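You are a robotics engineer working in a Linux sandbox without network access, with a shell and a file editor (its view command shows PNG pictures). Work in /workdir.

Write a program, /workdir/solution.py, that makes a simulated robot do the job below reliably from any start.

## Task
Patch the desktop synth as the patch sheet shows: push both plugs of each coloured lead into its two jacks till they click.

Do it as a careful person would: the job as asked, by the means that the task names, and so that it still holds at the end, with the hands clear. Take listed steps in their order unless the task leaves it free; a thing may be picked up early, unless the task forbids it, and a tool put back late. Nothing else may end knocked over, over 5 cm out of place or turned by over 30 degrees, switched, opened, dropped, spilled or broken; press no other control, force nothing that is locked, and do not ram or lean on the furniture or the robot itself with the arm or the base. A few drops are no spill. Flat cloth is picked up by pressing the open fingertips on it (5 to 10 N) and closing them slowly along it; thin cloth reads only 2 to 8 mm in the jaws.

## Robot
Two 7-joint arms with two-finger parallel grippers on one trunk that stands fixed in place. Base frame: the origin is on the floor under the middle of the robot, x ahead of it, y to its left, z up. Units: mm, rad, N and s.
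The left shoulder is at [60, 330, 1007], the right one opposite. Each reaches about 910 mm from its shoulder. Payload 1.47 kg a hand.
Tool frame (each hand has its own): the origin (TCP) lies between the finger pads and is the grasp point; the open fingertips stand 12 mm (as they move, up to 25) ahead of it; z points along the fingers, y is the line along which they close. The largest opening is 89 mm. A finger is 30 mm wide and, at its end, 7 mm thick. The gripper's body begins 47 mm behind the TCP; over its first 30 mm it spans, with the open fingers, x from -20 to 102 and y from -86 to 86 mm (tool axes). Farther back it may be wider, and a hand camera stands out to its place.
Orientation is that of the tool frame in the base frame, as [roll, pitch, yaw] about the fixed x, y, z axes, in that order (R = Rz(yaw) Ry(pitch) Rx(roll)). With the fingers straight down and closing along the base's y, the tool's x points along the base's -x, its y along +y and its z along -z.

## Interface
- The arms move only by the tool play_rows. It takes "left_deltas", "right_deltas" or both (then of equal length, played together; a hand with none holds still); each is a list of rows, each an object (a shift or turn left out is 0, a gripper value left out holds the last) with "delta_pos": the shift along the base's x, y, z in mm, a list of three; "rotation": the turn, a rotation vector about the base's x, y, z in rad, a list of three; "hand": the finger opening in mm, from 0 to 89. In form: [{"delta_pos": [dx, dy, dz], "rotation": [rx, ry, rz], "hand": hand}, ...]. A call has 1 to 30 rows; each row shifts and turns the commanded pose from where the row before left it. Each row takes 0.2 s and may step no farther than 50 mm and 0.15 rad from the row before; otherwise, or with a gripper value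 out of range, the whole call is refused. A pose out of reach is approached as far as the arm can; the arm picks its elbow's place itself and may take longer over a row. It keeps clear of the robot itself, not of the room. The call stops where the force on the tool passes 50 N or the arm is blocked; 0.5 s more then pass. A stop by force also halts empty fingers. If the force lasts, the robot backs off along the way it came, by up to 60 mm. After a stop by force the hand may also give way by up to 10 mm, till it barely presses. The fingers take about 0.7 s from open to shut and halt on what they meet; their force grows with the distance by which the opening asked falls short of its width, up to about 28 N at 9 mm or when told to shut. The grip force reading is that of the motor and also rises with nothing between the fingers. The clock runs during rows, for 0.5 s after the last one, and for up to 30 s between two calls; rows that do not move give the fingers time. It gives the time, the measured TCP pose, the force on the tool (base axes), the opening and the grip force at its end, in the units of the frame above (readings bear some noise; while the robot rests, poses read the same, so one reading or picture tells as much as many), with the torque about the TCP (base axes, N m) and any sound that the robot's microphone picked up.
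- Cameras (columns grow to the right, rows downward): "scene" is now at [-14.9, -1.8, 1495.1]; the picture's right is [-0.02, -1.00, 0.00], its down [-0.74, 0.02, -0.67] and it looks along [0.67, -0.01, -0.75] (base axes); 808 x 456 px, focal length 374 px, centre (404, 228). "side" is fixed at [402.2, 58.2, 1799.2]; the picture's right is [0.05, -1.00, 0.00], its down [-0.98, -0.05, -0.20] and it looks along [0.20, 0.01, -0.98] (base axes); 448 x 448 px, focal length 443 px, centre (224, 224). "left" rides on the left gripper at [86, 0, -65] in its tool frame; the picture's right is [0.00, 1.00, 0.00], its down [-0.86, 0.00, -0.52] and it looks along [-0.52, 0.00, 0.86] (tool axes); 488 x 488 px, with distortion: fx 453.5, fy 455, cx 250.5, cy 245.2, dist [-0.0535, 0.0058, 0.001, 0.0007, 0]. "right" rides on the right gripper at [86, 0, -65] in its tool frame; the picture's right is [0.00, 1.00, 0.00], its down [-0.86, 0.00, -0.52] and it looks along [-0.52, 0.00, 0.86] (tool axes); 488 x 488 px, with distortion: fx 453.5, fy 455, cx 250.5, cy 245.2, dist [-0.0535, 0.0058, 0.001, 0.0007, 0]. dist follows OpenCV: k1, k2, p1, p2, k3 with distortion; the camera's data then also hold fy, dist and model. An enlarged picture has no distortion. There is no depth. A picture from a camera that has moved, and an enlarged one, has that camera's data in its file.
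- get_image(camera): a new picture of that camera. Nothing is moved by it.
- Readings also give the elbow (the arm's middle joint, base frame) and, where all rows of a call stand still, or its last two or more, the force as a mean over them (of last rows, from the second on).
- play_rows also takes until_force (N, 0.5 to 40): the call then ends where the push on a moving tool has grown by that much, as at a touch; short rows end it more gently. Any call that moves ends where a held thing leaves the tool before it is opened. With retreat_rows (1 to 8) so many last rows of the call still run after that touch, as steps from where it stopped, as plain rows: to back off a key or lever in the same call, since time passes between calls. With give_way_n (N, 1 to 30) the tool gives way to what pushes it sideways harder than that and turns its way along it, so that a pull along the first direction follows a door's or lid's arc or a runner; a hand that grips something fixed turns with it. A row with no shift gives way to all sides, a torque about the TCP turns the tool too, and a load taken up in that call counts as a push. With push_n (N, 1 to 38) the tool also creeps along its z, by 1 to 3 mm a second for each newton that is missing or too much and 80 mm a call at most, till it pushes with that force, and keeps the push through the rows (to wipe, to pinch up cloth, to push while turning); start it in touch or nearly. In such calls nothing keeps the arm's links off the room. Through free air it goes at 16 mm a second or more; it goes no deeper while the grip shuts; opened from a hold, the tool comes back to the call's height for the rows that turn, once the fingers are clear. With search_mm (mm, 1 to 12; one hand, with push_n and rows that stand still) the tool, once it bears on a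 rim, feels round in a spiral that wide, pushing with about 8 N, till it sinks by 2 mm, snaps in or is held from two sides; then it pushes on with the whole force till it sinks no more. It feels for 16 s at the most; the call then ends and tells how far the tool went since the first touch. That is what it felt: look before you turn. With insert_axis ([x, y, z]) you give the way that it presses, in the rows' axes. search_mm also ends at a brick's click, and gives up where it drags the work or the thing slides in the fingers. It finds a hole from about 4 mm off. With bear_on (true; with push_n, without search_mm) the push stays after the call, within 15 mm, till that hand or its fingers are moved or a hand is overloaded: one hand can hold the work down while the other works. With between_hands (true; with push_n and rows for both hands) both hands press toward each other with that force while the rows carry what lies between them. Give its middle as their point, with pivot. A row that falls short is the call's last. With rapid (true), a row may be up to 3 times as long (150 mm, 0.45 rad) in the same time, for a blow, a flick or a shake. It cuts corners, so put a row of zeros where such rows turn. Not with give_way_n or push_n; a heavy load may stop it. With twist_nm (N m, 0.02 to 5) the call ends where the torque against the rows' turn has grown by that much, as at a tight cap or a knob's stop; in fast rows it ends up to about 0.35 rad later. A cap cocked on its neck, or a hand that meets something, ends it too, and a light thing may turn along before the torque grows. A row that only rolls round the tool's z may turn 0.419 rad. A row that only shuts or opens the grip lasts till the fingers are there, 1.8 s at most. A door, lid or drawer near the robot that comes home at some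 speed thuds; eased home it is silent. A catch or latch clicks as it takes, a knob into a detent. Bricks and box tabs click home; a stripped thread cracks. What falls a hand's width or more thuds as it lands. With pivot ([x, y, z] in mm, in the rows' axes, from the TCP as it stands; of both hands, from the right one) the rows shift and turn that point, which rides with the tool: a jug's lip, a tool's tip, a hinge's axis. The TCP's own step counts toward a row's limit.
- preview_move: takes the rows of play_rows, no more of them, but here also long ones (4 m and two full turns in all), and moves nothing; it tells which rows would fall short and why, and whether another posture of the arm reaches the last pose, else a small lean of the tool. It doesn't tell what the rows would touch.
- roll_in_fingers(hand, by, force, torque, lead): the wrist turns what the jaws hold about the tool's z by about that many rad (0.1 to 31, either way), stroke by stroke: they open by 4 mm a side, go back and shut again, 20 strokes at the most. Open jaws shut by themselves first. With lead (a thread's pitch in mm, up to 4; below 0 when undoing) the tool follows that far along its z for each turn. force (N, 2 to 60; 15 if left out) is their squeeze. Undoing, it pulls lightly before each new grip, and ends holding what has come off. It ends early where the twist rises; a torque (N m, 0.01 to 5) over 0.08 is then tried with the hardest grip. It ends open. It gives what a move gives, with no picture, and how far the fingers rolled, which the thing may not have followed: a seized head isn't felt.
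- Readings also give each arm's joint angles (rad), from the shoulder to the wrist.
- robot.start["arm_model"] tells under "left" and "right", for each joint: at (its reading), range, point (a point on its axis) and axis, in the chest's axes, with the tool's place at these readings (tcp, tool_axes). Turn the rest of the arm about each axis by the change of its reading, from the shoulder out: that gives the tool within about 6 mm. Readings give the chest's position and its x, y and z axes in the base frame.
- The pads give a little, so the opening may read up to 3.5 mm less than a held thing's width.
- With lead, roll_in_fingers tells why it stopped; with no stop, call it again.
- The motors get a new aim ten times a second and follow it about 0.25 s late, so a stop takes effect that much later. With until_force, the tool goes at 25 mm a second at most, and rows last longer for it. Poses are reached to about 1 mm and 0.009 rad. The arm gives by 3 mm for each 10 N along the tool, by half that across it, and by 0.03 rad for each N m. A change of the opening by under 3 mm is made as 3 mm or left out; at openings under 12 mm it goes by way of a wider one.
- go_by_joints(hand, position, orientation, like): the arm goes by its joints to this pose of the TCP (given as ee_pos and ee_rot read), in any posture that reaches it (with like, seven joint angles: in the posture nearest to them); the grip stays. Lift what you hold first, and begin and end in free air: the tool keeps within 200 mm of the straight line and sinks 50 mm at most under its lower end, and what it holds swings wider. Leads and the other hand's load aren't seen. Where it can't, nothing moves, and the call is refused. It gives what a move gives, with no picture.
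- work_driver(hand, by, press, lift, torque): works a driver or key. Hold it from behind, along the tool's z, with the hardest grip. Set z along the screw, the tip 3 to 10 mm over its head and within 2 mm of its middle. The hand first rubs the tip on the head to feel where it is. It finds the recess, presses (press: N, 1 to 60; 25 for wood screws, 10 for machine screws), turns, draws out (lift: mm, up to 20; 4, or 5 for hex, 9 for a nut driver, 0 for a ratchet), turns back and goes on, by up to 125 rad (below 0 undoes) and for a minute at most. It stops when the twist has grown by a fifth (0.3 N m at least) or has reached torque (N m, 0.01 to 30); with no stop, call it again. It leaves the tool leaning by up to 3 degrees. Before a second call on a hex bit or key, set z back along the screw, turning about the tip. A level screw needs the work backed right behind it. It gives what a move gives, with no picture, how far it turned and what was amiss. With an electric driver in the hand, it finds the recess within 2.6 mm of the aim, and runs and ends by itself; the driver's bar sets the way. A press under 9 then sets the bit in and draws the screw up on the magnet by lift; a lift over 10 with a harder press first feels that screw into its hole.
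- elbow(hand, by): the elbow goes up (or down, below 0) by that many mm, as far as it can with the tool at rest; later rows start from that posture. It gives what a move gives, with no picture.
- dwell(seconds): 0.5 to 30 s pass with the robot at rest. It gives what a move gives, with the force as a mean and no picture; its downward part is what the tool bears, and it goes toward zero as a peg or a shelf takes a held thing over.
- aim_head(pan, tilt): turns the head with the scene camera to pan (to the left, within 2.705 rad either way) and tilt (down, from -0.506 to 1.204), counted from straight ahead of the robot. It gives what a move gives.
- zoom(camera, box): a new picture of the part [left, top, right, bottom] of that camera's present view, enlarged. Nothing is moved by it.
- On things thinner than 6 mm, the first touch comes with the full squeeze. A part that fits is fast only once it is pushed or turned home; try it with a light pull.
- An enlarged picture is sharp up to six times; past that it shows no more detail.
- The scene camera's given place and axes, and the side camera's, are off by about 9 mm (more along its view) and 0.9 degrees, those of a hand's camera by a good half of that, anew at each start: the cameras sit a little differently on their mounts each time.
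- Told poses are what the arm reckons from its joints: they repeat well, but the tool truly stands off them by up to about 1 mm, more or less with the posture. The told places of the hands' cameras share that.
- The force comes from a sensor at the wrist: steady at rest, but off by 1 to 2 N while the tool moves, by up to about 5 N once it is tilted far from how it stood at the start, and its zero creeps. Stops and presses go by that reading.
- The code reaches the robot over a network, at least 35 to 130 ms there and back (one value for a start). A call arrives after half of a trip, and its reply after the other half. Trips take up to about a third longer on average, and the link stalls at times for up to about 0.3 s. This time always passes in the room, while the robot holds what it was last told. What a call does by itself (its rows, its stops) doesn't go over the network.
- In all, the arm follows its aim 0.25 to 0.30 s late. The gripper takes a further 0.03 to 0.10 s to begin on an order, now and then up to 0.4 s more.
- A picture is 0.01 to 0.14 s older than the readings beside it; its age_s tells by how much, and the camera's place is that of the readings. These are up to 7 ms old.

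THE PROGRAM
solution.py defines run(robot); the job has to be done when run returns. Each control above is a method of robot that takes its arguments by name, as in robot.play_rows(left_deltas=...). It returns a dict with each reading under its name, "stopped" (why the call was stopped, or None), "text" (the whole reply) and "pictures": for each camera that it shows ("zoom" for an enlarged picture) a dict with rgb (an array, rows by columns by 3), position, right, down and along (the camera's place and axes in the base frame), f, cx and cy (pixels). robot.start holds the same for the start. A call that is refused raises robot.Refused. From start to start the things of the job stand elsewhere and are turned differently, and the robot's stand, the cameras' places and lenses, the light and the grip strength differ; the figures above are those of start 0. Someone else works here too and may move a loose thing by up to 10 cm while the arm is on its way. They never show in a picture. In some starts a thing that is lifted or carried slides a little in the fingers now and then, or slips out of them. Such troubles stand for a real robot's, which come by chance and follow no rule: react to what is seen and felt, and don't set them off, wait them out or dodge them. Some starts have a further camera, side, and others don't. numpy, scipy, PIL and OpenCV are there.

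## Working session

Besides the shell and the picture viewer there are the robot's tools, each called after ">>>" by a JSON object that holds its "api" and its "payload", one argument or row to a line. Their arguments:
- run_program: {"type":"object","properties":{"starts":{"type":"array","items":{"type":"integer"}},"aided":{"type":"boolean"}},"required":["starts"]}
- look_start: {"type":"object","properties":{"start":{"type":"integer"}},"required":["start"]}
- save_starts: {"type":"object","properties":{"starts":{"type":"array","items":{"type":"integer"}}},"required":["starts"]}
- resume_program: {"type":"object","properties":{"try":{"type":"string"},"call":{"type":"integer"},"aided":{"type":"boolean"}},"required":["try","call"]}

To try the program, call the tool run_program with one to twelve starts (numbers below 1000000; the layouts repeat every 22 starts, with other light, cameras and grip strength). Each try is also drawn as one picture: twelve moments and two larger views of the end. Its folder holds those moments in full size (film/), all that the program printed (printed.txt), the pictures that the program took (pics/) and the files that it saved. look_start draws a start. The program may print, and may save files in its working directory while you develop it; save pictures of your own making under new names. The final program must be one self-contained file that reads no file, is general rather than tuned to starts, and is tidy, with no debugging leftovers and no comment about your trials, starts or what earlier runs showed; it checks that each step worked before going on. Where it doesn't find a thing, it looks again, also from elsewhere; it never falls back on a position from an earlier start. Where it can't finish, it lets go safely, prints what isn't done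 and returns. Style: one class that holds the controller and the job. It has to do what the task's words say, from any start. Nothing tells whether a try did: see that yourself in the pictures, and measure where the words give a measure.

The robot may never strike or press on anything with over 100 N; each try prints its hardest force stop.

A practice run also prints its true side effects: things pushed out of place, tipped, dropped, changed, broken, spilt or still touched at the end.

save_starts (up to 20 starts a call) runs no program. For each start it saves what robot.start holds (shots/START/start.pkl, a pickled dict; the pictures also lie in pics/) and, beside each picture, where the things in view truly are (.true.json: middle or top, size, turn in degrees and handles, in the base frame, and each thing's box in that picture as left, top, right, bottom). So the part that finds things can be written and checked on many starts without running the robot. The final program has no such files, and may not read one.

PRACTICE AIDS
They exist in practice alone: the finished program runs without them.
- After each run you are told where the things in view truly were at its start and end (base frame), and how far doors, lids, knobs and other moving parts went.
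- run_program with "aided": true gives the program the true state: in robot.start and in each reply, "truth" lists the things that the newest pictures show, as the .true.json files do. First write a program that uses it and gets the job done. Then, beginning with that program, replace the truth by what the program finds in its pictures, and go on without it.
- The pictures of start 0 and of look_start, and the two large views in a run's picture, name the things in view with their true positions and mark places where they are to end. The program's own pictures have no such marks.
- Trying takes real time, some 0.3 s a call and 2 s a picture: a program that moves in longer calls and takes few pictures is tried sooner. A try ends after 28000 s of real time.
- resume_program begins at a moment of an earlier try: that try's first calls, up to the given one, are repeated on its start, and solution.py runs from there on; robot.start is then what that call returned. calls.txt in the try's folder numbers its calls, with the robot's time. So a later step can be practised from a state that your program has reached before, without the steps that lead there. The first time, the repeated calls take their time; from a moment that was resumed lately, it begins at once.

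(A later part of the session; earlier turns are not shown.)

View /workdir/v/sc2.png

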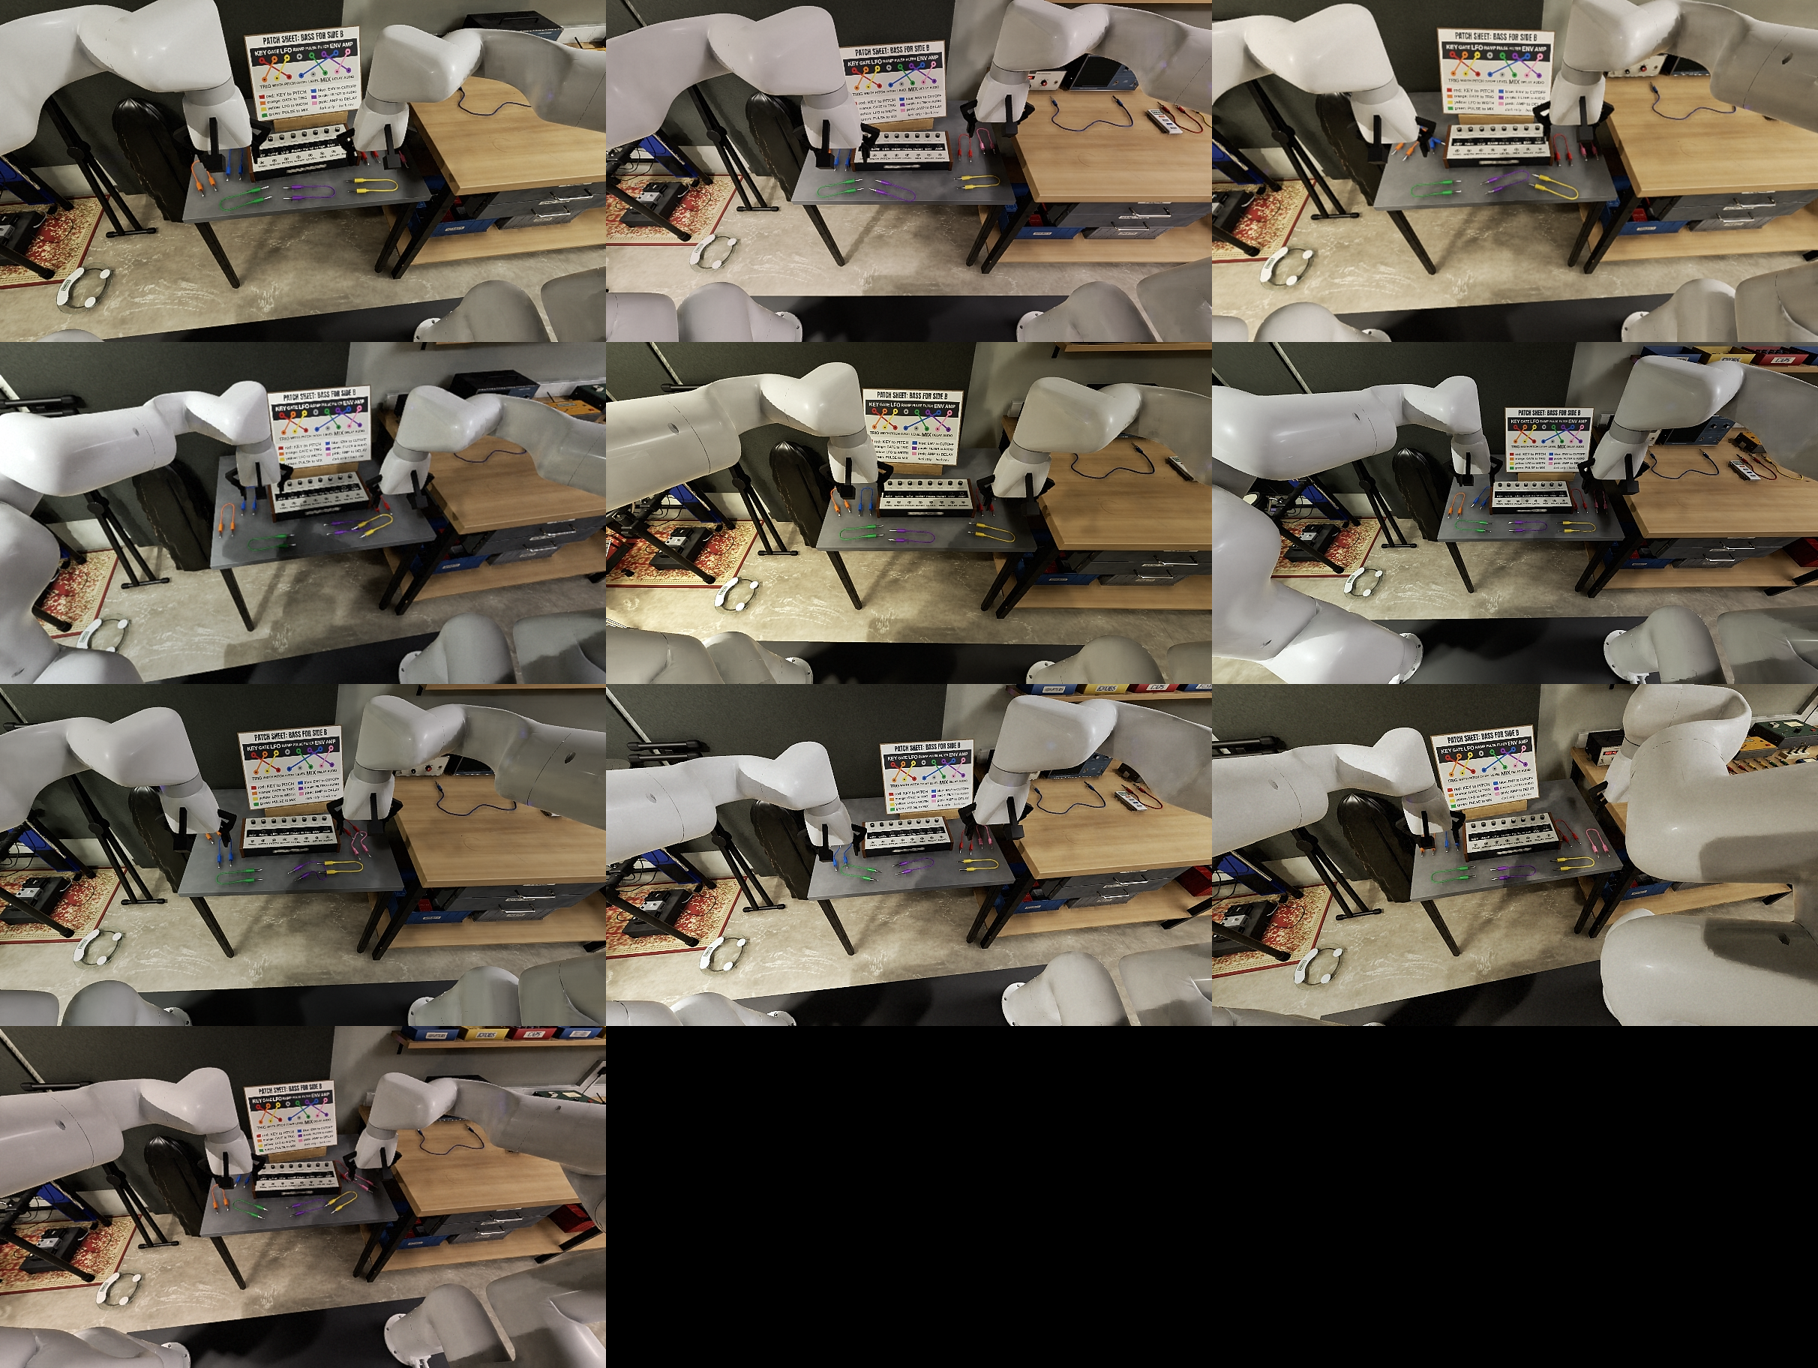

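```bash
cd /workdir; cat > base.py <<'EOF'
import numpy as np, cv2, time, pickle
from scipy.spatial.transform import Rotation as Rot

def rpy(r): return Rot.from_euler('xyz', r).as_matrix()
def unit(v):
    v=np.asarray(v,float); return v/np.linalg.norm(v)
def frame(z, x):
    z=unit(z); x=np.asarray(x,float); x=unit(x-z*(x@z)); return np.column_stack([x,np.cross(z,x),z])
class B:
    def __init__(s, robot):
        s.r=robot; s.last=robot.start
    def pose(s,h): return np.array(s.last[h+'_ee_pos'],float), rpy(s.last[h+'_ee_rot'])
    def rows(s,h,p,R,hand=None,step=40,astep=0.12):
        p0,R0=s.pose(h); d=np.asarray(p,float)-p0; w=Rot.from_matrix(R@R0.T).as_rotvec()
        n=int(max(1,np.ceil(np.linalg.norm(d)/step),np.ceil(np.linalg.norm(w)/astep)))
        rows=[{'delta_pos':(d/n).tolist(),'rotation':(w/n).tolist()} for _ in range(n)]
        if hand is not None: rows[0]['hand']=hand
        return rows
    def go(s,h,p,R=None,hand=None,step=40,astep=0.12,**k):
        if R is None: R=s.pose(h)[1]
        rows=s.rows(h,p,R,hand,step,astep)
        for i in range(0,len(rows),30):
            s.last=s.r.play_rows(**{h+'_deltas':rows[i:i+30]},**k)
        return s.last
    def grip(s,h,w):
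        s.last=s.r.play_rows(**{h+'_deltas':[{'hand':w}]}); return s.last
EOF
cat base.py > solution.py; cat >> solution.py <<'EOF'
def run(robot):
    b=B(robot)
    print(dir(robot))
    print(robot.start.get('truth'))
    t=time.time()
    D=frame([0,0,-1],[-1,0,0])
    r=b.go('left',[400,400,1050],D); print(time.time()-t); print(r['text']); print(r.keys(), r['pictures'].keys())
    r=b.go('right',[400,-400,1050],D)
    t=time.time()
    r=robot.get_image(camera='scene'); print(time.time()-t); print(r['text'],r.keys())
    r=robot.zoom(camera='scene',box=[270,40,470,180]); print(r['text'])
    r=robot.zoom(camera='scene',box=[300,160,480,260]); print(r['text']); print({k:v for k,v in r['pictures']['zoom'].items() if k!='rgb'})
    # camera straight down
    a=np.arcsin(0.516)
    Rc=frame([-np.sin(a),0,-np.cos(a)],[-1,0,0])
    r=b.go('left',[620,150,950],D)
    r=robot.get_image(camera='left')
    r=b.go('left',[680,100,880],D)
    r=robot.get_image(camera='left')
    r=robot.zoom(camera='left',box=[144,144,344,344]);print({k:v for k,v in r['pictures']['zoom'].items() if k!='rgb'}, r['pictures']['zoom']['rgb'].shape)
    print(r.get('truth'))
    r=b.go('left',[560,200,800],D,hand=30)
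    r=robot.get_image(camera='left')
    r=b.go('left',[560,200,800],D,hand=14)
    r=robot.get_image(camera='left')
    r=robot.zoom(camera='scene',box=[240,160,400,290])
    # side view with the right camera
    r=b.go('right',[480,-300,900],D)
    Rs=frame([0.2,1,-0.1],[0,0,1])
    r=b.go('right',[530,-250,830],frame([0.2,1,-0.6],[0,0,1])@np.eye(3))
    print(r['text'])
    r=b.go('right',[530,-100,830],Rs)
    r=robot.get_image(camera='right');print(r['text'])
EOF
```

```text
(no output)
```

>>> {"api": "run_program", "payload": {
  "starts": [0],
  "aided": true
}}

```text
start 0: the program ran to its end; ended at 20 s after 19 calls; force stops 0; side effects: none; picture: runs/003_start0/film.png
truly, at the start (base frame, mm): red patch lead middle [769.0, -237.0, 733.0]; red patch plug middle [682.0, -211.0, 737.0], turned -45.0 degrees; red patch plug middle [680.0, -255.0, 737.0], turned 68.0 degrees; orange patch lead middle [820.0, 361.0, 733.0]; orange patch plug middle [733.0, 390.0, 737.0], turned -66.0 degrees; orange patch plug middle [730.0, 346.0, 737.0], turned 21.0 degrees; yellow patch lead middle [567.0, -243.0, 733.0]; yellow patch plug middle [583.0, -153.0, 737.0], turned -12.0 degrees; yellow patch plug middle [539.0, -157.0, 737.0], turned -41.0 degrees; green patch lead middle [586.0, 274.0, 733.0]; green patch plug middle [537.0, 197.0, 737.0], turned -2.0 degrees; green patch plug middle [579.0, 184.0, 737.0], turned 146.0 degrees; blue patch lead middle [810.0, 272.0, 733.0]; blue patch plug middle [721.0, 286.0, 737.0], turned -68.0 degrees; blue patch plug middle [725.0, 242.0, 737.0], turned 78.0 degrees; purple patch lead middle [541.0, -117.0, 733.0]
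truly, at the end (base frame, mm): red patch lead middle [769.0, -237.0, 733.0]; red patch plug middle [682.0, -211.0, 737.0], turned -45.0 degrees; red patch plug middle [680.0, -255.0, 737.0], turned 68.0 degrees; orange patch lead middle [820.0, 361.0, 733.0]; orange patch plug middle [733.0, 390.0, 737.0], turned -66.0 degrees; orange patch plug middle [730.0, 346.0, 737.0], turned 21.0 degrees; yellow patch lead middle [567.0, -243.0, 733.0]; yellow patch plug middle [583.0, -153.0, 737.0], turned -12.0 degrees; yellow patch plug middle [539.0, -157.0, 737.0], turned -41.0 degrees; green patch lead middle [586.0, 274.0, 733.0]; green patch plug middle [537.0, 197.0, 737.0], turned -2.0 degrees; green patch plug middle [579.0, 184.0, 737.0], turned 146.0 degrees; blue patch lead middle [810.0, 272.0, 733.0]; blue patch plug middle [721.0, 286.0, 737.0], turned -68.0 degrees; blue patch plug middle [725.0, 242.0, 737.0], turned 78.0 degrees; purple patch lead middle [541.0, -117.0, 733.0]
0], 'yaw': 21.0, 'tilt': 90, 'foot_top_z': [730.0, 744.0]}, {'name': 'yellow patch lead', 'centre': [567.0, -243.0, 733.0], 'corners': [[585.0, -186.0, 737.0], [541.0, -190.0, 737.0], [555.0, -288.0, 732.0], [583.0, -283.0, 732.0]], 'top_z': 737.0}, {'name': 'yellow patch plug', 'centre': [583.0, -153.0, 737.0], 'size': [14.0, 14.0, 70.0], 'yaw': -12.0, 'tilt': 90, 'foot_top_z': [730.0, 744.0]}, {'name': 'yellow patch plug', 'centre': [539.0, -157.0, 737.0], 'size': [14.0, 14.0, 70.0], 'yaw': -41.0, 'tilt': 90, 'foot_top_z': [730.0, 744.0]}, {'name': 'green patch lead', 'centre': [586.0, 274.0, 733.0], 'corners': [[582.0, 315.0, 732.0], [548.0, 229.0, 737.0], [589.0, 215.0, 737.0], [614.0, 306.0, 732.0]], 'top_z': 737.0}, {'name': 'green patch plug', 'centre': [537.0, 197.0, 737.0],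 'size': [14.0, 14.0, 70.0], 'yaw': -2.0, 'tilt': 90, 'foot_top_z': [730.0, 744.0]}, {'name': 'green patch plug', 'centre': [579.0, 184.0, 737.0], 'size': [14.0, 14.0, 70.0], 'yaw': 146.0, 'tilt': 90, 'foot_top_z': [730.0, 744.0]}, {'name': 'blue patch lead', 'centre': [810.0, 272.0, 733.0], 'corners': [[844.0, 296.0, 732.0], [754.0, 289.0, 737.0], [758.0, 245.0, 737.0], [847.0, 255.0, 732.0]], 'top_z': 737.0}, {'name': 'blue patch plug', 'centre': [721.0, 286.0, 737.0], 'size': [14.0, 14.0, 70.0], 'yaw': -68.0, 'tilt': 90, 'foot_top_z': [730.0, 744.0]}, {'name': 'blue patch plug', 'centre': [725.0, 242.0, 737.0], 'size': [14.0, 14.0, 70.0], 'yaw': 78.0, 'tilt': 90, 'foot_top_z': [730.0, 744.0]}, {'name': 'purple patch lead', 'centre': [541.0, -117.0, 733.0], 'corners': [[558.0, -69.0, 737.0], [514.0, -69.0, 737.0], [511.0, -144.0, 732.0], [578.0, -140.0, 732.0]], 'top_z': 737.0}]
time_s: 18.2
left_ee_pos: [560.1, 200.1, 798.7]
left_ee_rot: [-3.14, 0.0, -3.136]
left_wrist_force: [-0.3, 0.1, 0.0]
left_ft_torque: [-0.01, -0.03, 0.01]
left_width: 14.1
left_finger_force: 0.1
left_joint angles: [0.639, 0.426, -0.403, 2.044, 0.25, 0.717, -3.056]
left_elbow: [205.1, 247.9, 1254.1]
right_ee_pos: [529.9, -249.2, 831.0]
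right_ee_rot: [-3.136, -1.037, 1.367]
right_wrist_force: [0.3, -1.0, -1.1]
right_ft_torque: [0.24, -0.03, 0.03]
right_width: 89.0
right_finger_force: 0.2
right_joint angles: [1.817, -0.833, -1.96, 2.3, 0.51, 0.602, -2.079]
right_elbow: [163.0, -542.0, 1189.0]
right joints allow a turn about the tool's z of: [5.411, -2.094]
chest position: [0.1, -0.1, 1007.1]
chest axes: [[1.0, -0.0001, 0.0], [0.0001, 1.0, -0.0001], [0.0, 0.0001, 1.0]]
head pan, tilt: [-0.021, 0.841]
taken
```

```bash
cd /workdir/runs/003_start0; ls . pics film; cat calls.txt | cut -c1-200; cut -c1-400 printed.txt | head -70
```

```text
.:
calls.txt
film
film.png
pics
printed.txt
solution.py

film:
00_0s.png
01_0s.png
02_4s.png
03_4s.png
04_9s.png
05_9s.png
06_14s.png
07_14s.png
08_20s.png
09_20s.png
10_20s.png
11_20s.png

pics:
000_left.json
000_left.png
000_right.json
000_right.png
000_scene.json
000_scene.png
000_side.json
000_side.png
003_scene.json
003_scene.png
004_zoom.json
004_zoom.png
005_zoom.json
005_zoom.png
007_left.json
007_left.png
010_left.json
010_left.png
011_zoom.json
011_zoom.png
013_left.json
013_left.png
015_left.json
015_left.png
016_zoom.json
016_zoom.png
022_right.json
022_right.png
1 2.0 s play_rows
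2 3.5 s play_rows
3 3.6 s get_image
4 3.6 s zoom
5 3.7 s zoom
6 6.8 s play_rows
7 6.8 s get_image
8 8.8 s play_rows
9 8.8 s get_image
10 8.8 s zoom
11 10.5 s play_rows
12 10.6 s get_image
13 12.6 s play_rows
14 12.7 s get_image
15 12.7 s zoom
16 14.3 s play_rows
17 18.2 s play_rows
18 19.6 s play_rows
19 19.6 s get_image
['Refused', '__class__', '__delattr__', '__dict__', '__dir__', '__doc__', '__eq__', '__firstlineno__', '__format__', '__ge__', '__getattr__', '__getattribute__', '__getstate__', '__gt__', '__hash__', '__init__', '__init_subclass__', '__le__', '__lt__', '__module__', '__ne__', '__new__', '__reduce__', '__reduce_ex__', '__repr__', '__setattr__', '__sizeof__', '__static_attributes__', '__str__', '__s
[{'name': 'red patch lead', 'centre': [769.0, -237.0, 733.0], 'corners': [[715.0, -213.0, 737.0], [713.0, -256.0, 737.0], [808.0, -256.0, 732.0], [810.0, -226.0, 732.0]], 'top_z': 737.0}, {'name': 'red patch plug', 'centre': [682.0, -211.0, 737.0], 'size': [14.0, 14.0, 70.0], 'yaw': -45.0, 'tilt': 90, 'foot_top_z': [730.0, 744.0]}, {'name': 'red patch plug', 'centre': [680.0, -255.0, 737.0], 'size
1.0412352085113525
time_s: 2.0
left_ee_pos: [399.5, 399.9, 1049.4]
left_ee_rot: [-3.14, 0.0, 3.14]
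left_wrist_force: [0.0, -0.3, -0.1]
left_ft_torque: [0.02, 0.01, 0.0]
left_width: 89.0
left_finger_force: 0.0
left_joint angles: [0.642, -0.599, -0.644, 2.222, -0.347, 1.428, -3.004]
left_elbow: [-26.0, 433.1, 1273.1]
right_ee_pos: [404.9, -224.5, 1078.3]
right_ee_rot: [3.142, 0.0, -3.141]
right_wrist_force: [-0.2, -0.3, 0.0]
right_ft_torque: [0.03, -0.03, 0.0]
right_width: 89.0
right_finger_force: 0.0
right_joint angles: [1.129, -0.525, -0.63, 2.101, -0.3, 1.482, -2.546]
right_elbow: [40.8, -443.0, 1282.1]
left joints allow a turn about the tool's z of: [1.047, -6.283]
chest position: [0.1, -0.3, 1007.1]
chest axes: [[1.0, 0.0, 0.0], [0.0, 1.0, 0.0002], [0.0, -0.0002, 1.0]]
head pan, tilt: [-0.021, 0.841]
dict_keys(['stopped', 'text', 'time_s', 'left_ee_pos', 'left_ee_rot', 'left_wrist_force', 'left_ft_torque', 'left_width', 'left_finger_force', 'left_joint angles', 'left_elbow', 'right_ee_pos', 'right_ee_rot', 'right_wrist_force', 'right_ft_torque', 'right_width', 'right_finger_force', 'right_joint angles', 'right_elbow', "left joints allow a turn about the tool's z of", 'chest position', 'chest a
0.5146338939666748
taken dict_keys(['stopped', 'text', 'taken', 'truth', 'pictures'])
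3.26 times; it has an f, cx and cy of its own
4.49 times; it has an f, cx and cy of its own
{'position': array([ -14.9,   -1.8, 1495.1]), 'right': array([-0.0207, -0.9998,  0.    ]), 'down': array([-0.7449,  0.0154, -0.6669]), 'along': array([ 0.6668, -0.0138, -0.7451]), 'f': 1681.1, 'cx': 466.8, 'cy': 308.8, 'age_s': 0.035}
{'position': array([592.5,  98.6, 945.9]), 'right': array([5.e-04, 1.e+00, 1.e-04]), 'down': array([ 8.569e-01, -4.000e-04,  5.154e-01]), 'along': array([ 5.154e-01, -2.000e-04, -8.569e-01]), 'f': 1100.0, 'cx': 260.0, 'cy': 247.0, 'age_s': 0.036} (488, 488, 3)
[{'name': 'red patch lead', 'centre': [769.0, -237.0, 733.0], 'corners': [[715.0, -213.0, 737.0], [713.0, -256.0, 737.0], [808.0, -256.0, 732.0], [810.0, -226.0, 732.0]], 'top_z': 737.0}, {'name': 'red patch plug', 'centre': [682.0, -211.0, 737.0], 'size': [14.0, 14.0, 70.0], 'yaw': -45.0, 'tilt': 90, 'foot_top_z': [730.0, 744.0]}, {'name': 'red patch plug', 'centre': [680.0, -255.0, 737.0], 'size
time_s: 18.2
left_ee_pos: [560.1, 200.1, 798.7]
left_ee_rot: [-3.14, 0.0, -3.136]
left_wrist_force: [-0.3, 0.1, 0.0]
left_ft_torque: [-0.01, -0.03, 0.01]
left_width: 14.1
left_finger_force: 0.1
left_joint angles: [0.639, 0.426, -0.403, 2.044, 0.25, 0.717, -3.056]
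left_elbow: [205.1, 247.9, 1254.1]
right_ee_pos: [529.9, -249.2, 831.0]
right_ee_rot: [-3.136, -1.037, 1.367]
right_wrist_force: [0.3, -1.0, -1.1]
right_ft_torque: [0.24, -0.03, 0.03]
right_width: 89.0
right_finger_force: 0.2
right_joint angles: [1.817, -0.833, -1.96, 2.3, 0.51, 0.602, -2.079]
right_elbow: [163.0, -542.0, 1189.0]
right joints allow a turn about the tool's z of: [5.411, -2.094]
chest position: [0.1, -0.1, 1007.1]
chest axes: [[1.0, -0.0001, 0.0], [0.0001, 1.0, -0.0001], [0.0, 0.0001, 1.0]]
head pan, tilt: [-0.021, 0.841]
taken
```

```bash
cd /workdir; cat > mont.py <<'EOF'
import sys
from PIL import Image, ImageDraw
def mont(files,out,cols=3,scale=1.0):
    ims=[Image.open(f).convert('RGB') for f in files]
    ims=[m.resize((int(m.width*scale),int(m.height*scale)),Image.LANCZOS) for m in ims]
    w=max(m.width for m in ims); h=max(m.height for m in ims)
    cols=min(cols,len(ims)); rows=(len(ims)+cols-1)//cols
    W=Image.new('RGB',(w*cols,h*rows)); d=ImageDraw.Draw(W)
    for i,(m,f) in enumerate(zip(ims,files)):
        W.paste(m,((i%cols)*w,(i//cols)*h)); d.text(((i%cols)*w+3,(i//cols)*h+3),f.split('/')[-1],fill=(255,255,0))
    W.save(out)
if __name__=='__main__':
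    mont(sys.argv[4:],sys.argv[1],int(sys.argv[2]),float(sys.argv[3]))
EOF
P=runs/003_start0/pics; python3 mont.py v/a.png 2 1 $P/003_scene.png $P/004_zoom.png $P/005_zoom.png $P/016_zoom.png;  python3 mont.py v/b.png 3 1 $P/007_left.png $P/010_left.png $P/011_zoom.png $P/013_left.png $P/015_left.png $P/022_right.png
```

```text
(no output)
```

View /workdir/v/a.png

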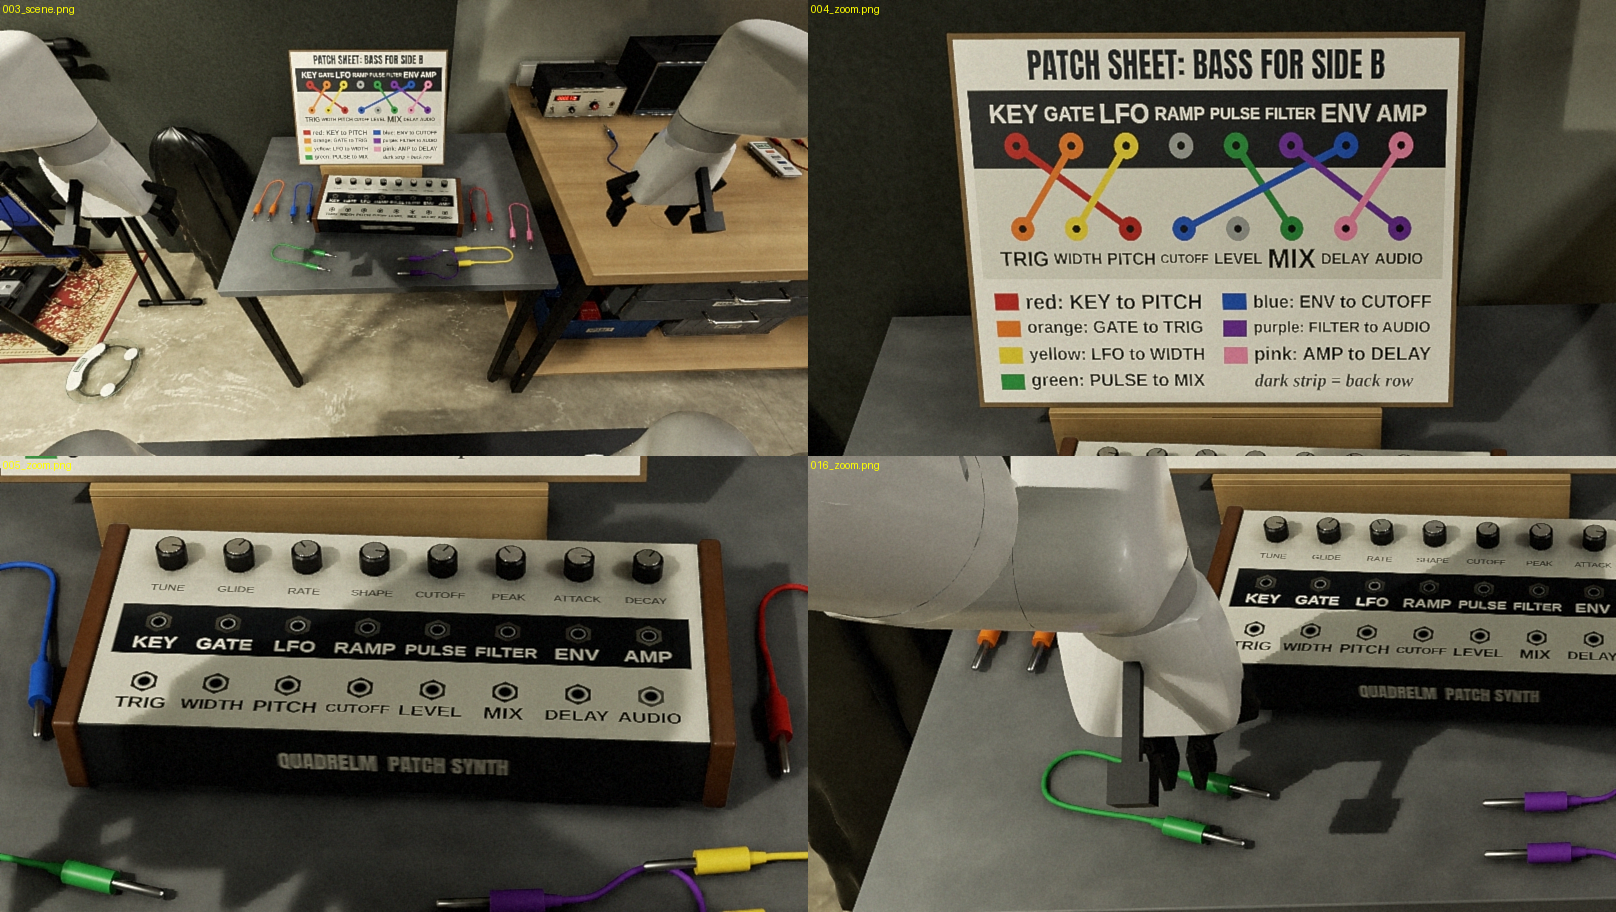

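View /workdir/v/b.png

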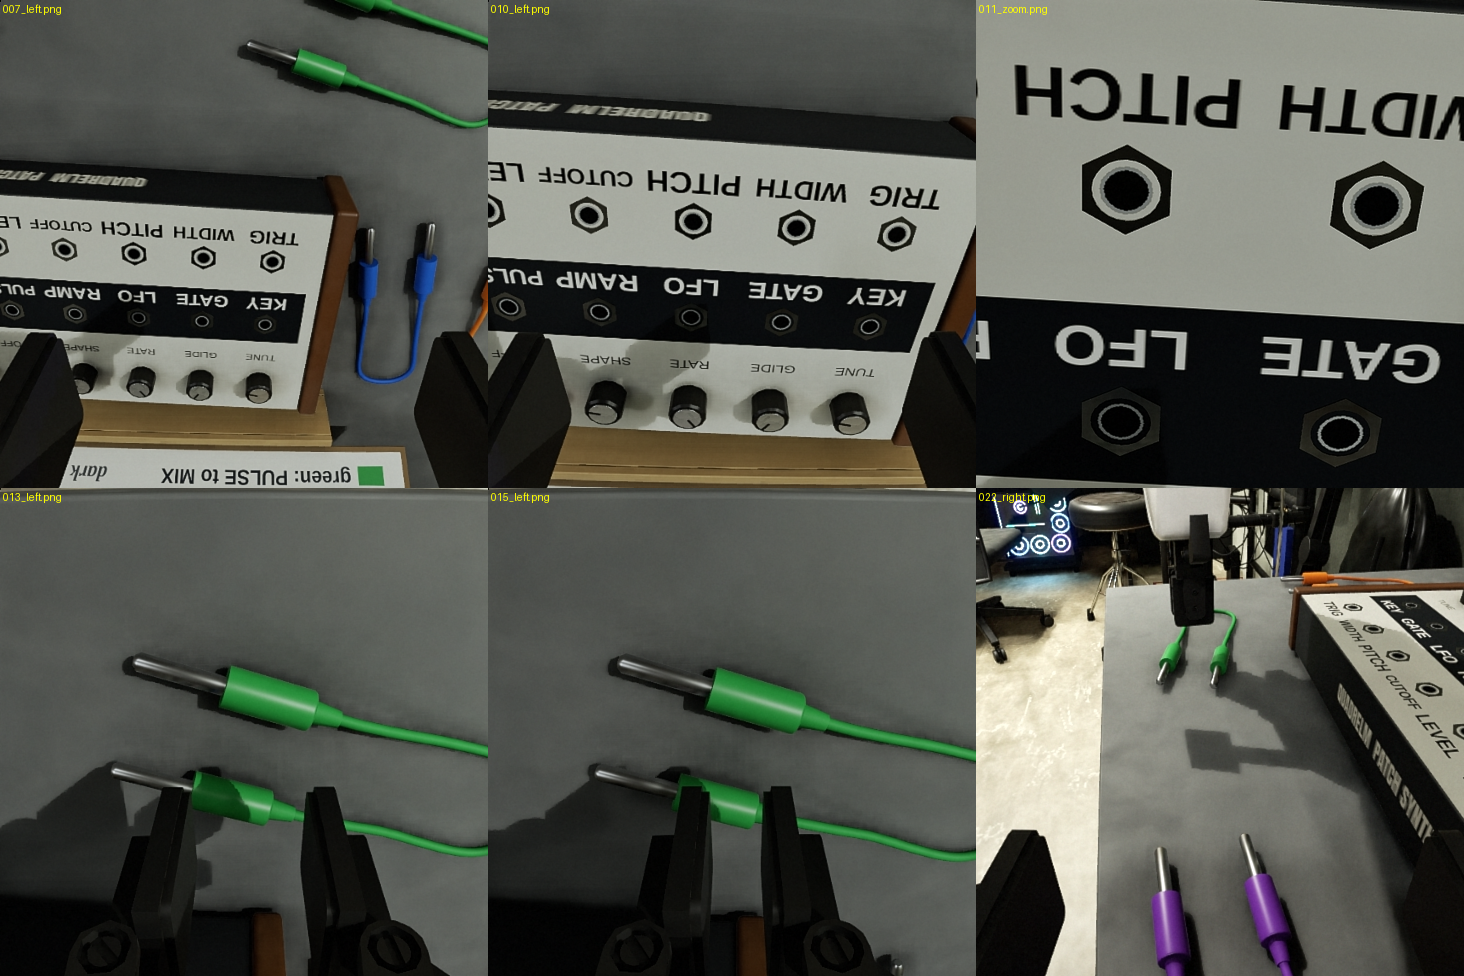

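View /workdir/runs/003_start0/film.png

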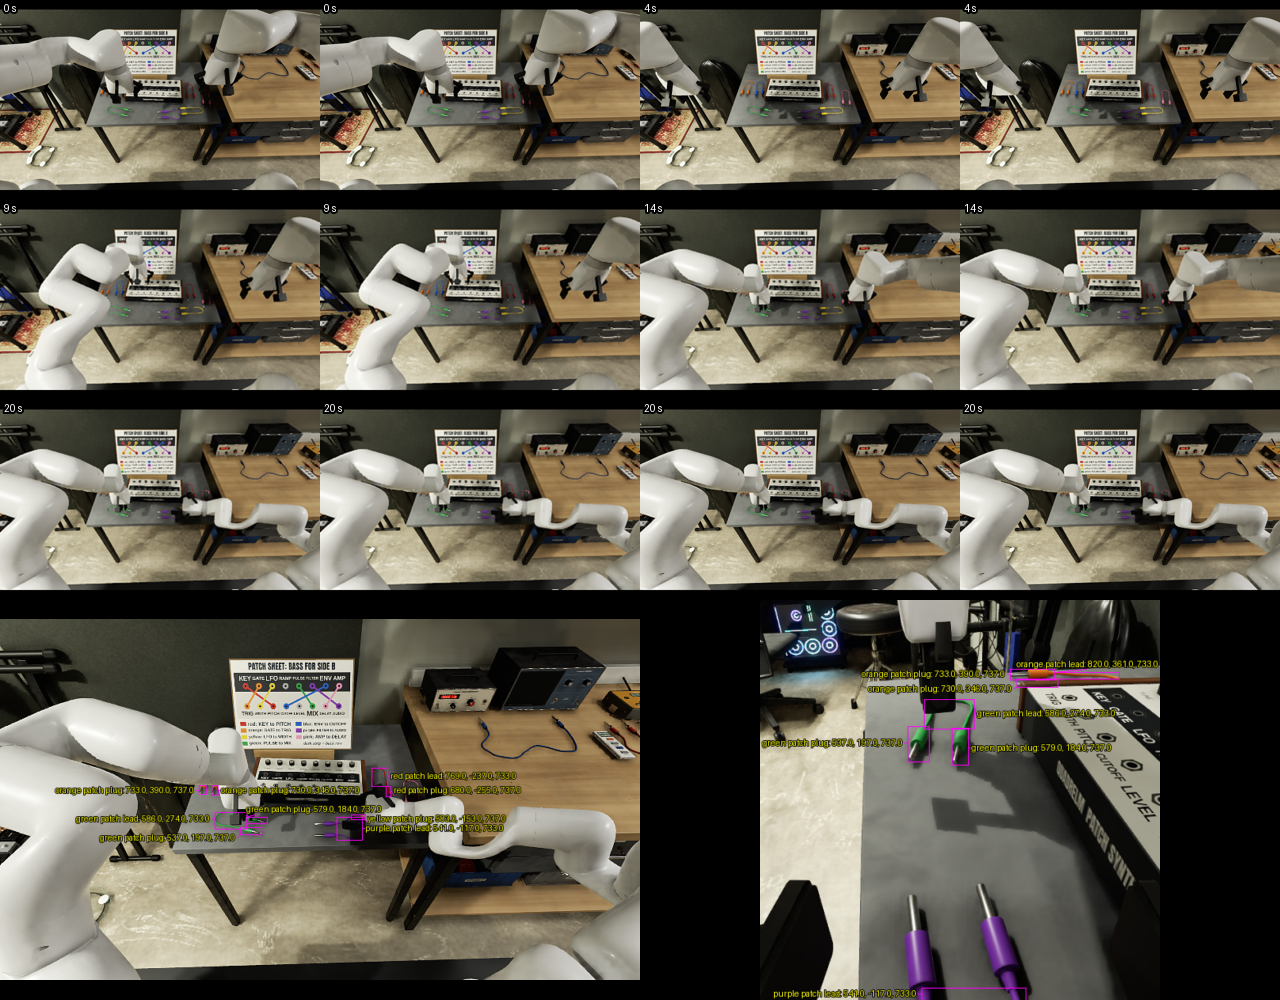

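```bash
cd /workdir; cat > geo.py <<'EOF'
import numpy as np, json, cv2
from PIL import Image
def load(p):
    c=json.load(open(p.replace('.png','.json')))
    for k in ('position','right','down','along','dist'):
        if k in c: c[k]=np.array(c[k],float)
    c['rgb']=np.array(Image.open(p).convert('RGB')); return c
def ray(c,u,v):
    K=np.array([[c['f'],0,c['cx']],[0,c.get('fy',c['f']),c['cy']],[0,0,1]])
    x,y=cv2.undistortPoints(np.array([[[u,v]]],float),K,c.get('dist',np.zeros(5)))[0,0]
    d=c['right']*x+c['down']*y+c['along']; return d/np.linalg.norm(d)
def tri(obs):
    A=np.zeros((3,3));b=np.zeros(3)
    for c,u,v in obs:
        d=ray(c,u,v);M=np.eye(3)-np.outer(d,d);A+=M;b+=M@c['position']
    return np.linalg.solve(A,b)
def onz(c,u,v,z):
    d=ray(c,u,v); return c['position']+d*(z-c['position'][2])/d[2]
EOF
python3 -c "
from geo import *
np.set_printoptions(precision=1,suppress=True)
P='runs/003_start0/pics/'
a=load(P+'007_left.png');b=load(P+'010_left.png');z=load(P+'005_zoom.png');z2=load(P+'004_zoom.png')
for n,pa,pb,pz in [('TRIG',(272,262),(896-488,234),(143,681-456)),('WIDTH',(203,258),(796-488,228),(215,683-456)),('PITCH',(134,254),(693-488,221),(287,685-456)),('CUT',(64,249),(589-488,215),(359,687-456)),('KEY',(264,324),(870-488,326),(158,621-456)),('GATE',(202,321),(780-488,322),(227,623-456)),('RAMP',(75,314),(599-488,311),(367,627-456)),('knob0',(259,394),(849-488,422),(170,547-456)),('knob2',(141,389),(687-488,416),(306,551-456))]:
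    print(n,tri([(a,*pa),(b,*pb)]),tri([(a,*pa),(b,*pb),(z,*pz)]))
for p in [(128,530),(700,544),(711,741),(78,723),(108,526),(720,542),(736,742),(53,721),(651,696),(648,636)]: print(p,onz(z,p[0],p[1]-456,785))
for p in [(82,785),(703,805)]: print(p,onz(z,p[0],p[1]-456,730))
g=load(P+'013_left.png')
for p in [(132,662),(224,686),(316,711),(341,719),(230,667),(220,706),(180,668),(176,682),(400,729),(398,738)]: print(p,onz(g,p[0],p[1]-488,737))
print('sheet bottom', tri([(a,408,447),(z2,979-808,406)]), 'stand',tri([(a,331,445),(z,89,484-456)]))
s=load(P+'000_side.png'); sc=load(P+'003_scene.png')
print(tri([(s,319,121),(z2,1453-808,407)]),tri([(s,132,122),(z2,979-808,406)]))
for u,v in [(948-808,35),(1465-808,33)]: print(ray(z2,u,v), [onz(z2,u,v,zz) for zz in (950,1000,1050)])
for p in [(219,293),(557,283),(270,137),(503,133)]: print(onz(sc,*p,730))
"

```

```text
TRIG [684.2 163.4 784.5] [680.2 165.6 792.8]
WIDTH [680.7 121.7 785.6] [669.5 124.1 804.3]
PITCH [677.4  80.4 786. ] [665.1  85.6 807. ]
CUT [674.4  38.7 785.8] [664.6  46.2 803.6]
KEY [731.3 159.1 786.8] [723.2 160.7 798.7]
GATE [732.  117.9 783.1] [707.6 120.2 813. ]
RAMP [722.3  35.8 787.5] [709.4  43.  805.4]
knob0 [792.4 156.3 792.2] [788.4 159.4 798.6]
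knob2 [786.2  72.1 793.2] [763.   78.3 815.8]
(128, 530) [829.2 200.3 785. ]
(700, 544) [ 807.8 -168.7  785. ]
(711, 741) [ 636.  -155.5  785. ]
(78, 723) [657.8 209.8 785. ]
(108, 526) [833.5 213.7 785. ]
(720, 542) [ 809.5 -181.8  785. ]
(736, 742) [ 634.9 -169.8  785. ]
(53, 721) [659.7 224.5 785. ]
(651, 696) [ 672.7 -124.4  785. ]
(648, 636) [ 723.5 -127.4  785. ]
(82, 785) [658.2 216.9 730. ]
(703, 805) [ 634.6 -156.5  730. ]
(132, 662) [525.3 163.2 737. ]
(224, 686) [533.5 191.  737. ]
(316, 711) [542.4 220.3 737. ]
(341, 719) [545.3 228.7 737. ]
(230, 667) [527.1 193.  737. ]
(220, 706) [540.5 189.5 737. ]
(180, 668) [527.4 177.7 737. ]
(176, 682) [532.1 176.1 737. ]
(400, 729) [549.1 248.6 737. ]
(398, 738) [552.6 248.5 737. ]
sheet bottom [1011.7  338.1  683.2] stand [870.  223.7 784.9]
[ 884.7 -148.   775.7] [844.  291.2 814.9]
[ 0.9  0.2 -0.4] [array([1287.1,  361.1,  950. ]), array([1167.7,  327.8, 1000. ]), array([1048.2,  294.5, 1050. ])]
[ 0.9 -0.1 -0.4] [array([1280.8, -177.3,  950. ]), array([1162. , -161.2, 1000. ]), array([1043.1, -145.1, 1050. ])]
[471.9 427.3 730. ]
[ 483.3 -382.9  730. ]
[1107.4  444.6  730. ]
[1114.7 -376.4  730. ]
```

```bash
cd /workdir; cat base.py > solution.py; cat >> solution.py <<'EOF'
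def zoom_at(robot,cam,p,half):
    c=robot.get_image(camera=cam)['pictures'][cam]
    d=np.asarray(p,float)-c['position']; z=d@c['along']
    u=c['cx']+c['f']*(d@c['right'])/z; v=c['cy']+c['f']*(d@c['down'])/z; h=c['f']*half/z
    H,W=c['rgb'].shape[:2]
    return robot.zoom(camera=cam,box=[int(max(0,u-h*W/H)),int(max(0,v-h)),int(min(W,u+h*W/H)),int(min(H,v+h))])
def run(robot):
    b=B(robot)
    up=np.array([0,0,1.])
    a=unit([-0.29,-0.957,0]); mid=np.array([537,197+8,737.])
    sh=np.array([535.5,192.0,737.])
    th=np.radians(45)
    z=a*np.cos(th)-up*np.sin(th); x=a*np.sin(th)+up*np.cos(th)
    R=frame(z,x)
    corner=sh-a*23-up*5.5
    tcp=corner-z*24.5+x*15
    b.go('right',[450,-250,950],frame([0.2,1,-0.6],[0,0,1]))
    b.go('right',[520,-100,800],frame([0.1,1,-0.0],[0,0,1]))
    print(b.last['text'])
    b.go('left',tcp+up*120,R,hand=30)
    print(b.last['text'])
    robot.get_image(camera='left')
    b.go('left',tcp+up*15,R)
    robot.get_image(camera='left')
    b.go('left',tcp-up*8,R,step=3,until_force=3)
    print(tcp,b.last['text'])
    b.go('left',b.pose('left')[0]+up*2,R)
    b.grip('left',0)
    print(b.last['text'])
    robot.get_image(camera='left')
    zoom_at(robot,'right',tcp,80)
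    zoom_at(robot,'scene',tcp,80)
    b.go('left',tcp+up*100,R,step=20)
    robot.get_image(camera='left')
    zoom_at(robot,'scene',tcp+up*50,150)
    b.go('right',[520,-150,900],frame([0.1,1,0.3],[0,0,1]))
    b.go('left',[560,150,1030],R,step=20)
    robot.get_image(camera='right')
    robot.get_image(camera='scene')
    h=unit([1,-0.3,0])
    R2=frame(-up*np.cos(th)+h*np.sin(th),-up*np.sin(th)-h*np.cos(th))
    print(robot.preview_move(left_deltas=b.rows('left',[560,150,1030],R2,astep=0.5))['text'])
    R3=frame(-up*np.cos(th)-a*np.sin(th),-up*np.sin(th)+a*np.cos(th))
    R3=frame(-up*np.cos(th)-a*np.sin(th),-up*np.sin(th)+a*np.cos(th))
    b.go('left',[560,150,1030],frame([0,0,-1],a),step=20)
    robot.get_image(camera='right')
    b.go('left',[560,150,1030],frame([0,0,-1],[-1,0.3,0]),step=20)
    robot.get_image(camera='right')
    b.go('left',[560,150,1030],R2,step=20)
    print(b.last['text'])
    robot.get_image(camera='right')
    robot.get_image(camera='left')
    for i in range(3):
        robot.dwell(seconds=0.5)
        robot.get_image(camera='right')
    zoom_at(robot,'right',[560,150,1030],100)
    robot.get_image(camera='scene')
EOF
```

```text
(no output)
```

>>> {"api": "run_program", "payload": {
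  "starts": [0]
}}

```text
start 0: the program crashed; ended at 32 s after 38 calls; force stops 0; side effects: ws green lead a is still touched; picture: runs/004_start0/film.png
truly, at the start (base frame, mm): red patch lead middle [769.0, -237.0, 733.0]; red patch plug middle [682.0, -211.0, 737.0], turned -45.0 degrees; red patch plug middle [680.0, -255.0, 737.0], turned 68.0 degrees; orange patch lead middle [820.0, 361.0, 733.0]; orange patch plug middle [733.0, 390.0, 737.0], turned -66.0 degrees; orange patch plug middle [730.0, 346.0, 737.0], turned 21.0 degrees; yellow patch lead middle [567.0, -243.0, 733.0]; yellow patch plug middle [583.0, -153.0, 737.0], turned -12.0 degrees; yellow patch plug middle [539.0, -157.0, 737.0], turned -41.0 degrees; green patch lead middle [586.0, 274.0, 733.0]; green patch plug middle [537.0, 197.0, 737.0], turned -2.0 degrees; green patch plug middle [579.0, 184.0, 737.0], turned 146.0 degrees; blue patch lead middle [810.0, 272.0, 733.0]; blue patch plug middle [721.0, 286.0, 737.0], turned -68.0 degrees; blue patch plug middle [725.0, 242.0, 737.0], turned 78.0 degrees; purple patch lead middle [541.0, -117.0, 733.0]
truly, at the end (base frame, mm): red patch lead middle [769.0, -237.0, 733.0]; red patch plug middle [682.0, -211.0, 737.0], turned -45.0 degrees; red patch plug middle [680.0, -255.0, 737.0], turned 68.0 degrees; orange patch lead middle [820.0, 361.0, 733.0]; orange patch plug middle [733.0, 390.0, 737.0], turned -66.0 degrees; orange patch plug middle [730.0, 346.0, 737.0], turned 21.0 degrees; yellow patch lead middle [567.0, -243.0, 733.0]; yellow patch plug middle [583.0, -153.0, 737.0], turned -12.0 degrees; yellow patch plug middle [539.0, -157.0, 737.0], turned -41.0 degrees; green patch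 lead middle [621.0, 131.0, 983.0]; green patch plug middle [582.0, 143.0, 1005.0], turned 163.0 degrees; green patch plug middle [614.0, 118.0, 847.0], turned -73.0 degrees; blue patch lead middle [810.0, 272.0, 733.0]; blue patch plug middle [721.0, 286.0, 737.0], turned -68.0 degrees; blue patch plug middle [725.0, 242.0, 737.0], turned 78.0 degrees; purple patch lead middle [541.0, -117.0, 733.0]
482, 1.852, 1.066, 1.326, -2.613]
left_elbow: [281.1, 276.0, 1199.0]
right_ee_pos: [501.3, -143.9, 846.7]
right_ee_rot: [3.135, -1.414, 1.463]
right_wrist_force: [-0.2, -2.0, -1.3]
right_mean force: [-0.19, -1.94, -1.31]
right_ft_torque: [0.26, -0.05, -0.08]
right_width: 89.0
right_finger_force: 0.2
right_joint angles: [1.979, -0.979, -2.016, 2.311, 0.932, 0.712, -2.51]
right_elbow: [205.1, -546.0, 1152.0]
left joints allow a turn about the tool's z of: [0.524, -5.76]
the right wrist leant on something, up to 7 N
chest position: [-0.1, -0.0, 1007.1]
chest axes: [[1.0, 0.0, 0.0002], [0.0, 1.0, -0.0001], [-0.0002, 0.0001, 1.0]]
head pan, tilt: [-0.021, 0.841]
stops so far: 1
every row is in reach
time_s: 28.8
left_ee_pos: [559.6, 149.9, 1029.5]
left_ee_rot: [3.138, 0.786, 2.845]
left_wrist_force: [0.4, 0.5, 0.1]
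left_ft_torque: [-0.03, 0.11, -0.06]
left_width: 14.1
left_finger_force: 27.9
left_joint angles: [-1.618, 0.511, 2.007, 2.347, -1.244, 0.449, -2.175]
left_elbow: [102.1, 456.0, 1273.0]
right_ee_pos: [503.2, -143.9, 854.4]
right_ee_rot: [3.093, -1.442, 1.506]
right_wrist_force: [-0.4, -2.1, -1.2]
right_ft_torque: [0.23, -0.05, -0.11]
right_width: 89.0
right_finger_force: 0.1
right_joint angles: [1.969, -0.993, -2.005, 2.304, 0.93, 0.731, -2.512]
right_elbow: [203.9, -549.0, 1148.2]
left joints allow a turn about the tool's z of: [0.873, -5.934]
the right wrist leant on something, up to 4 N
chest position: [0.1, -0.1, 1007.1]
chest axes: [[1.0, 0.0, 0.0], [0.0, 1.0, 0.0], [0.0, 0.0, 1.0]]
head pan, tilt: [-0.021, 0.841]
hardest press of base, trunk or arm so far: 34 N
stops so far: 2
Traceback (most recent call last):
  File "solution.py", line 82, in run
    zoom_at(robot,'right',[560,150,1030],100)
    ~~~~~~~^^^^^^^^^^^^^^^^^^^^^^^^^^^^^^^^^^
  File "solution.py", line 32, in zoom_at
    return robot.zoom(camera=cam,box=[int(max(0,u-h*W/H)),int(max(0,v-h)),int(min(W,u+h*W/H)),int(min(H,v+h))])
           ~~~~~~~~~~^^^^^^^^^^^^^^^^^^^^^^^^^^^^^^^^^^^^^^^^^^^^^^^^^^^^^^^^^^^^^^^^^^^^^^^^^^^^^^^^^^^^^^^^^^
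Refused: -125 is not a number from 0 to 488
```

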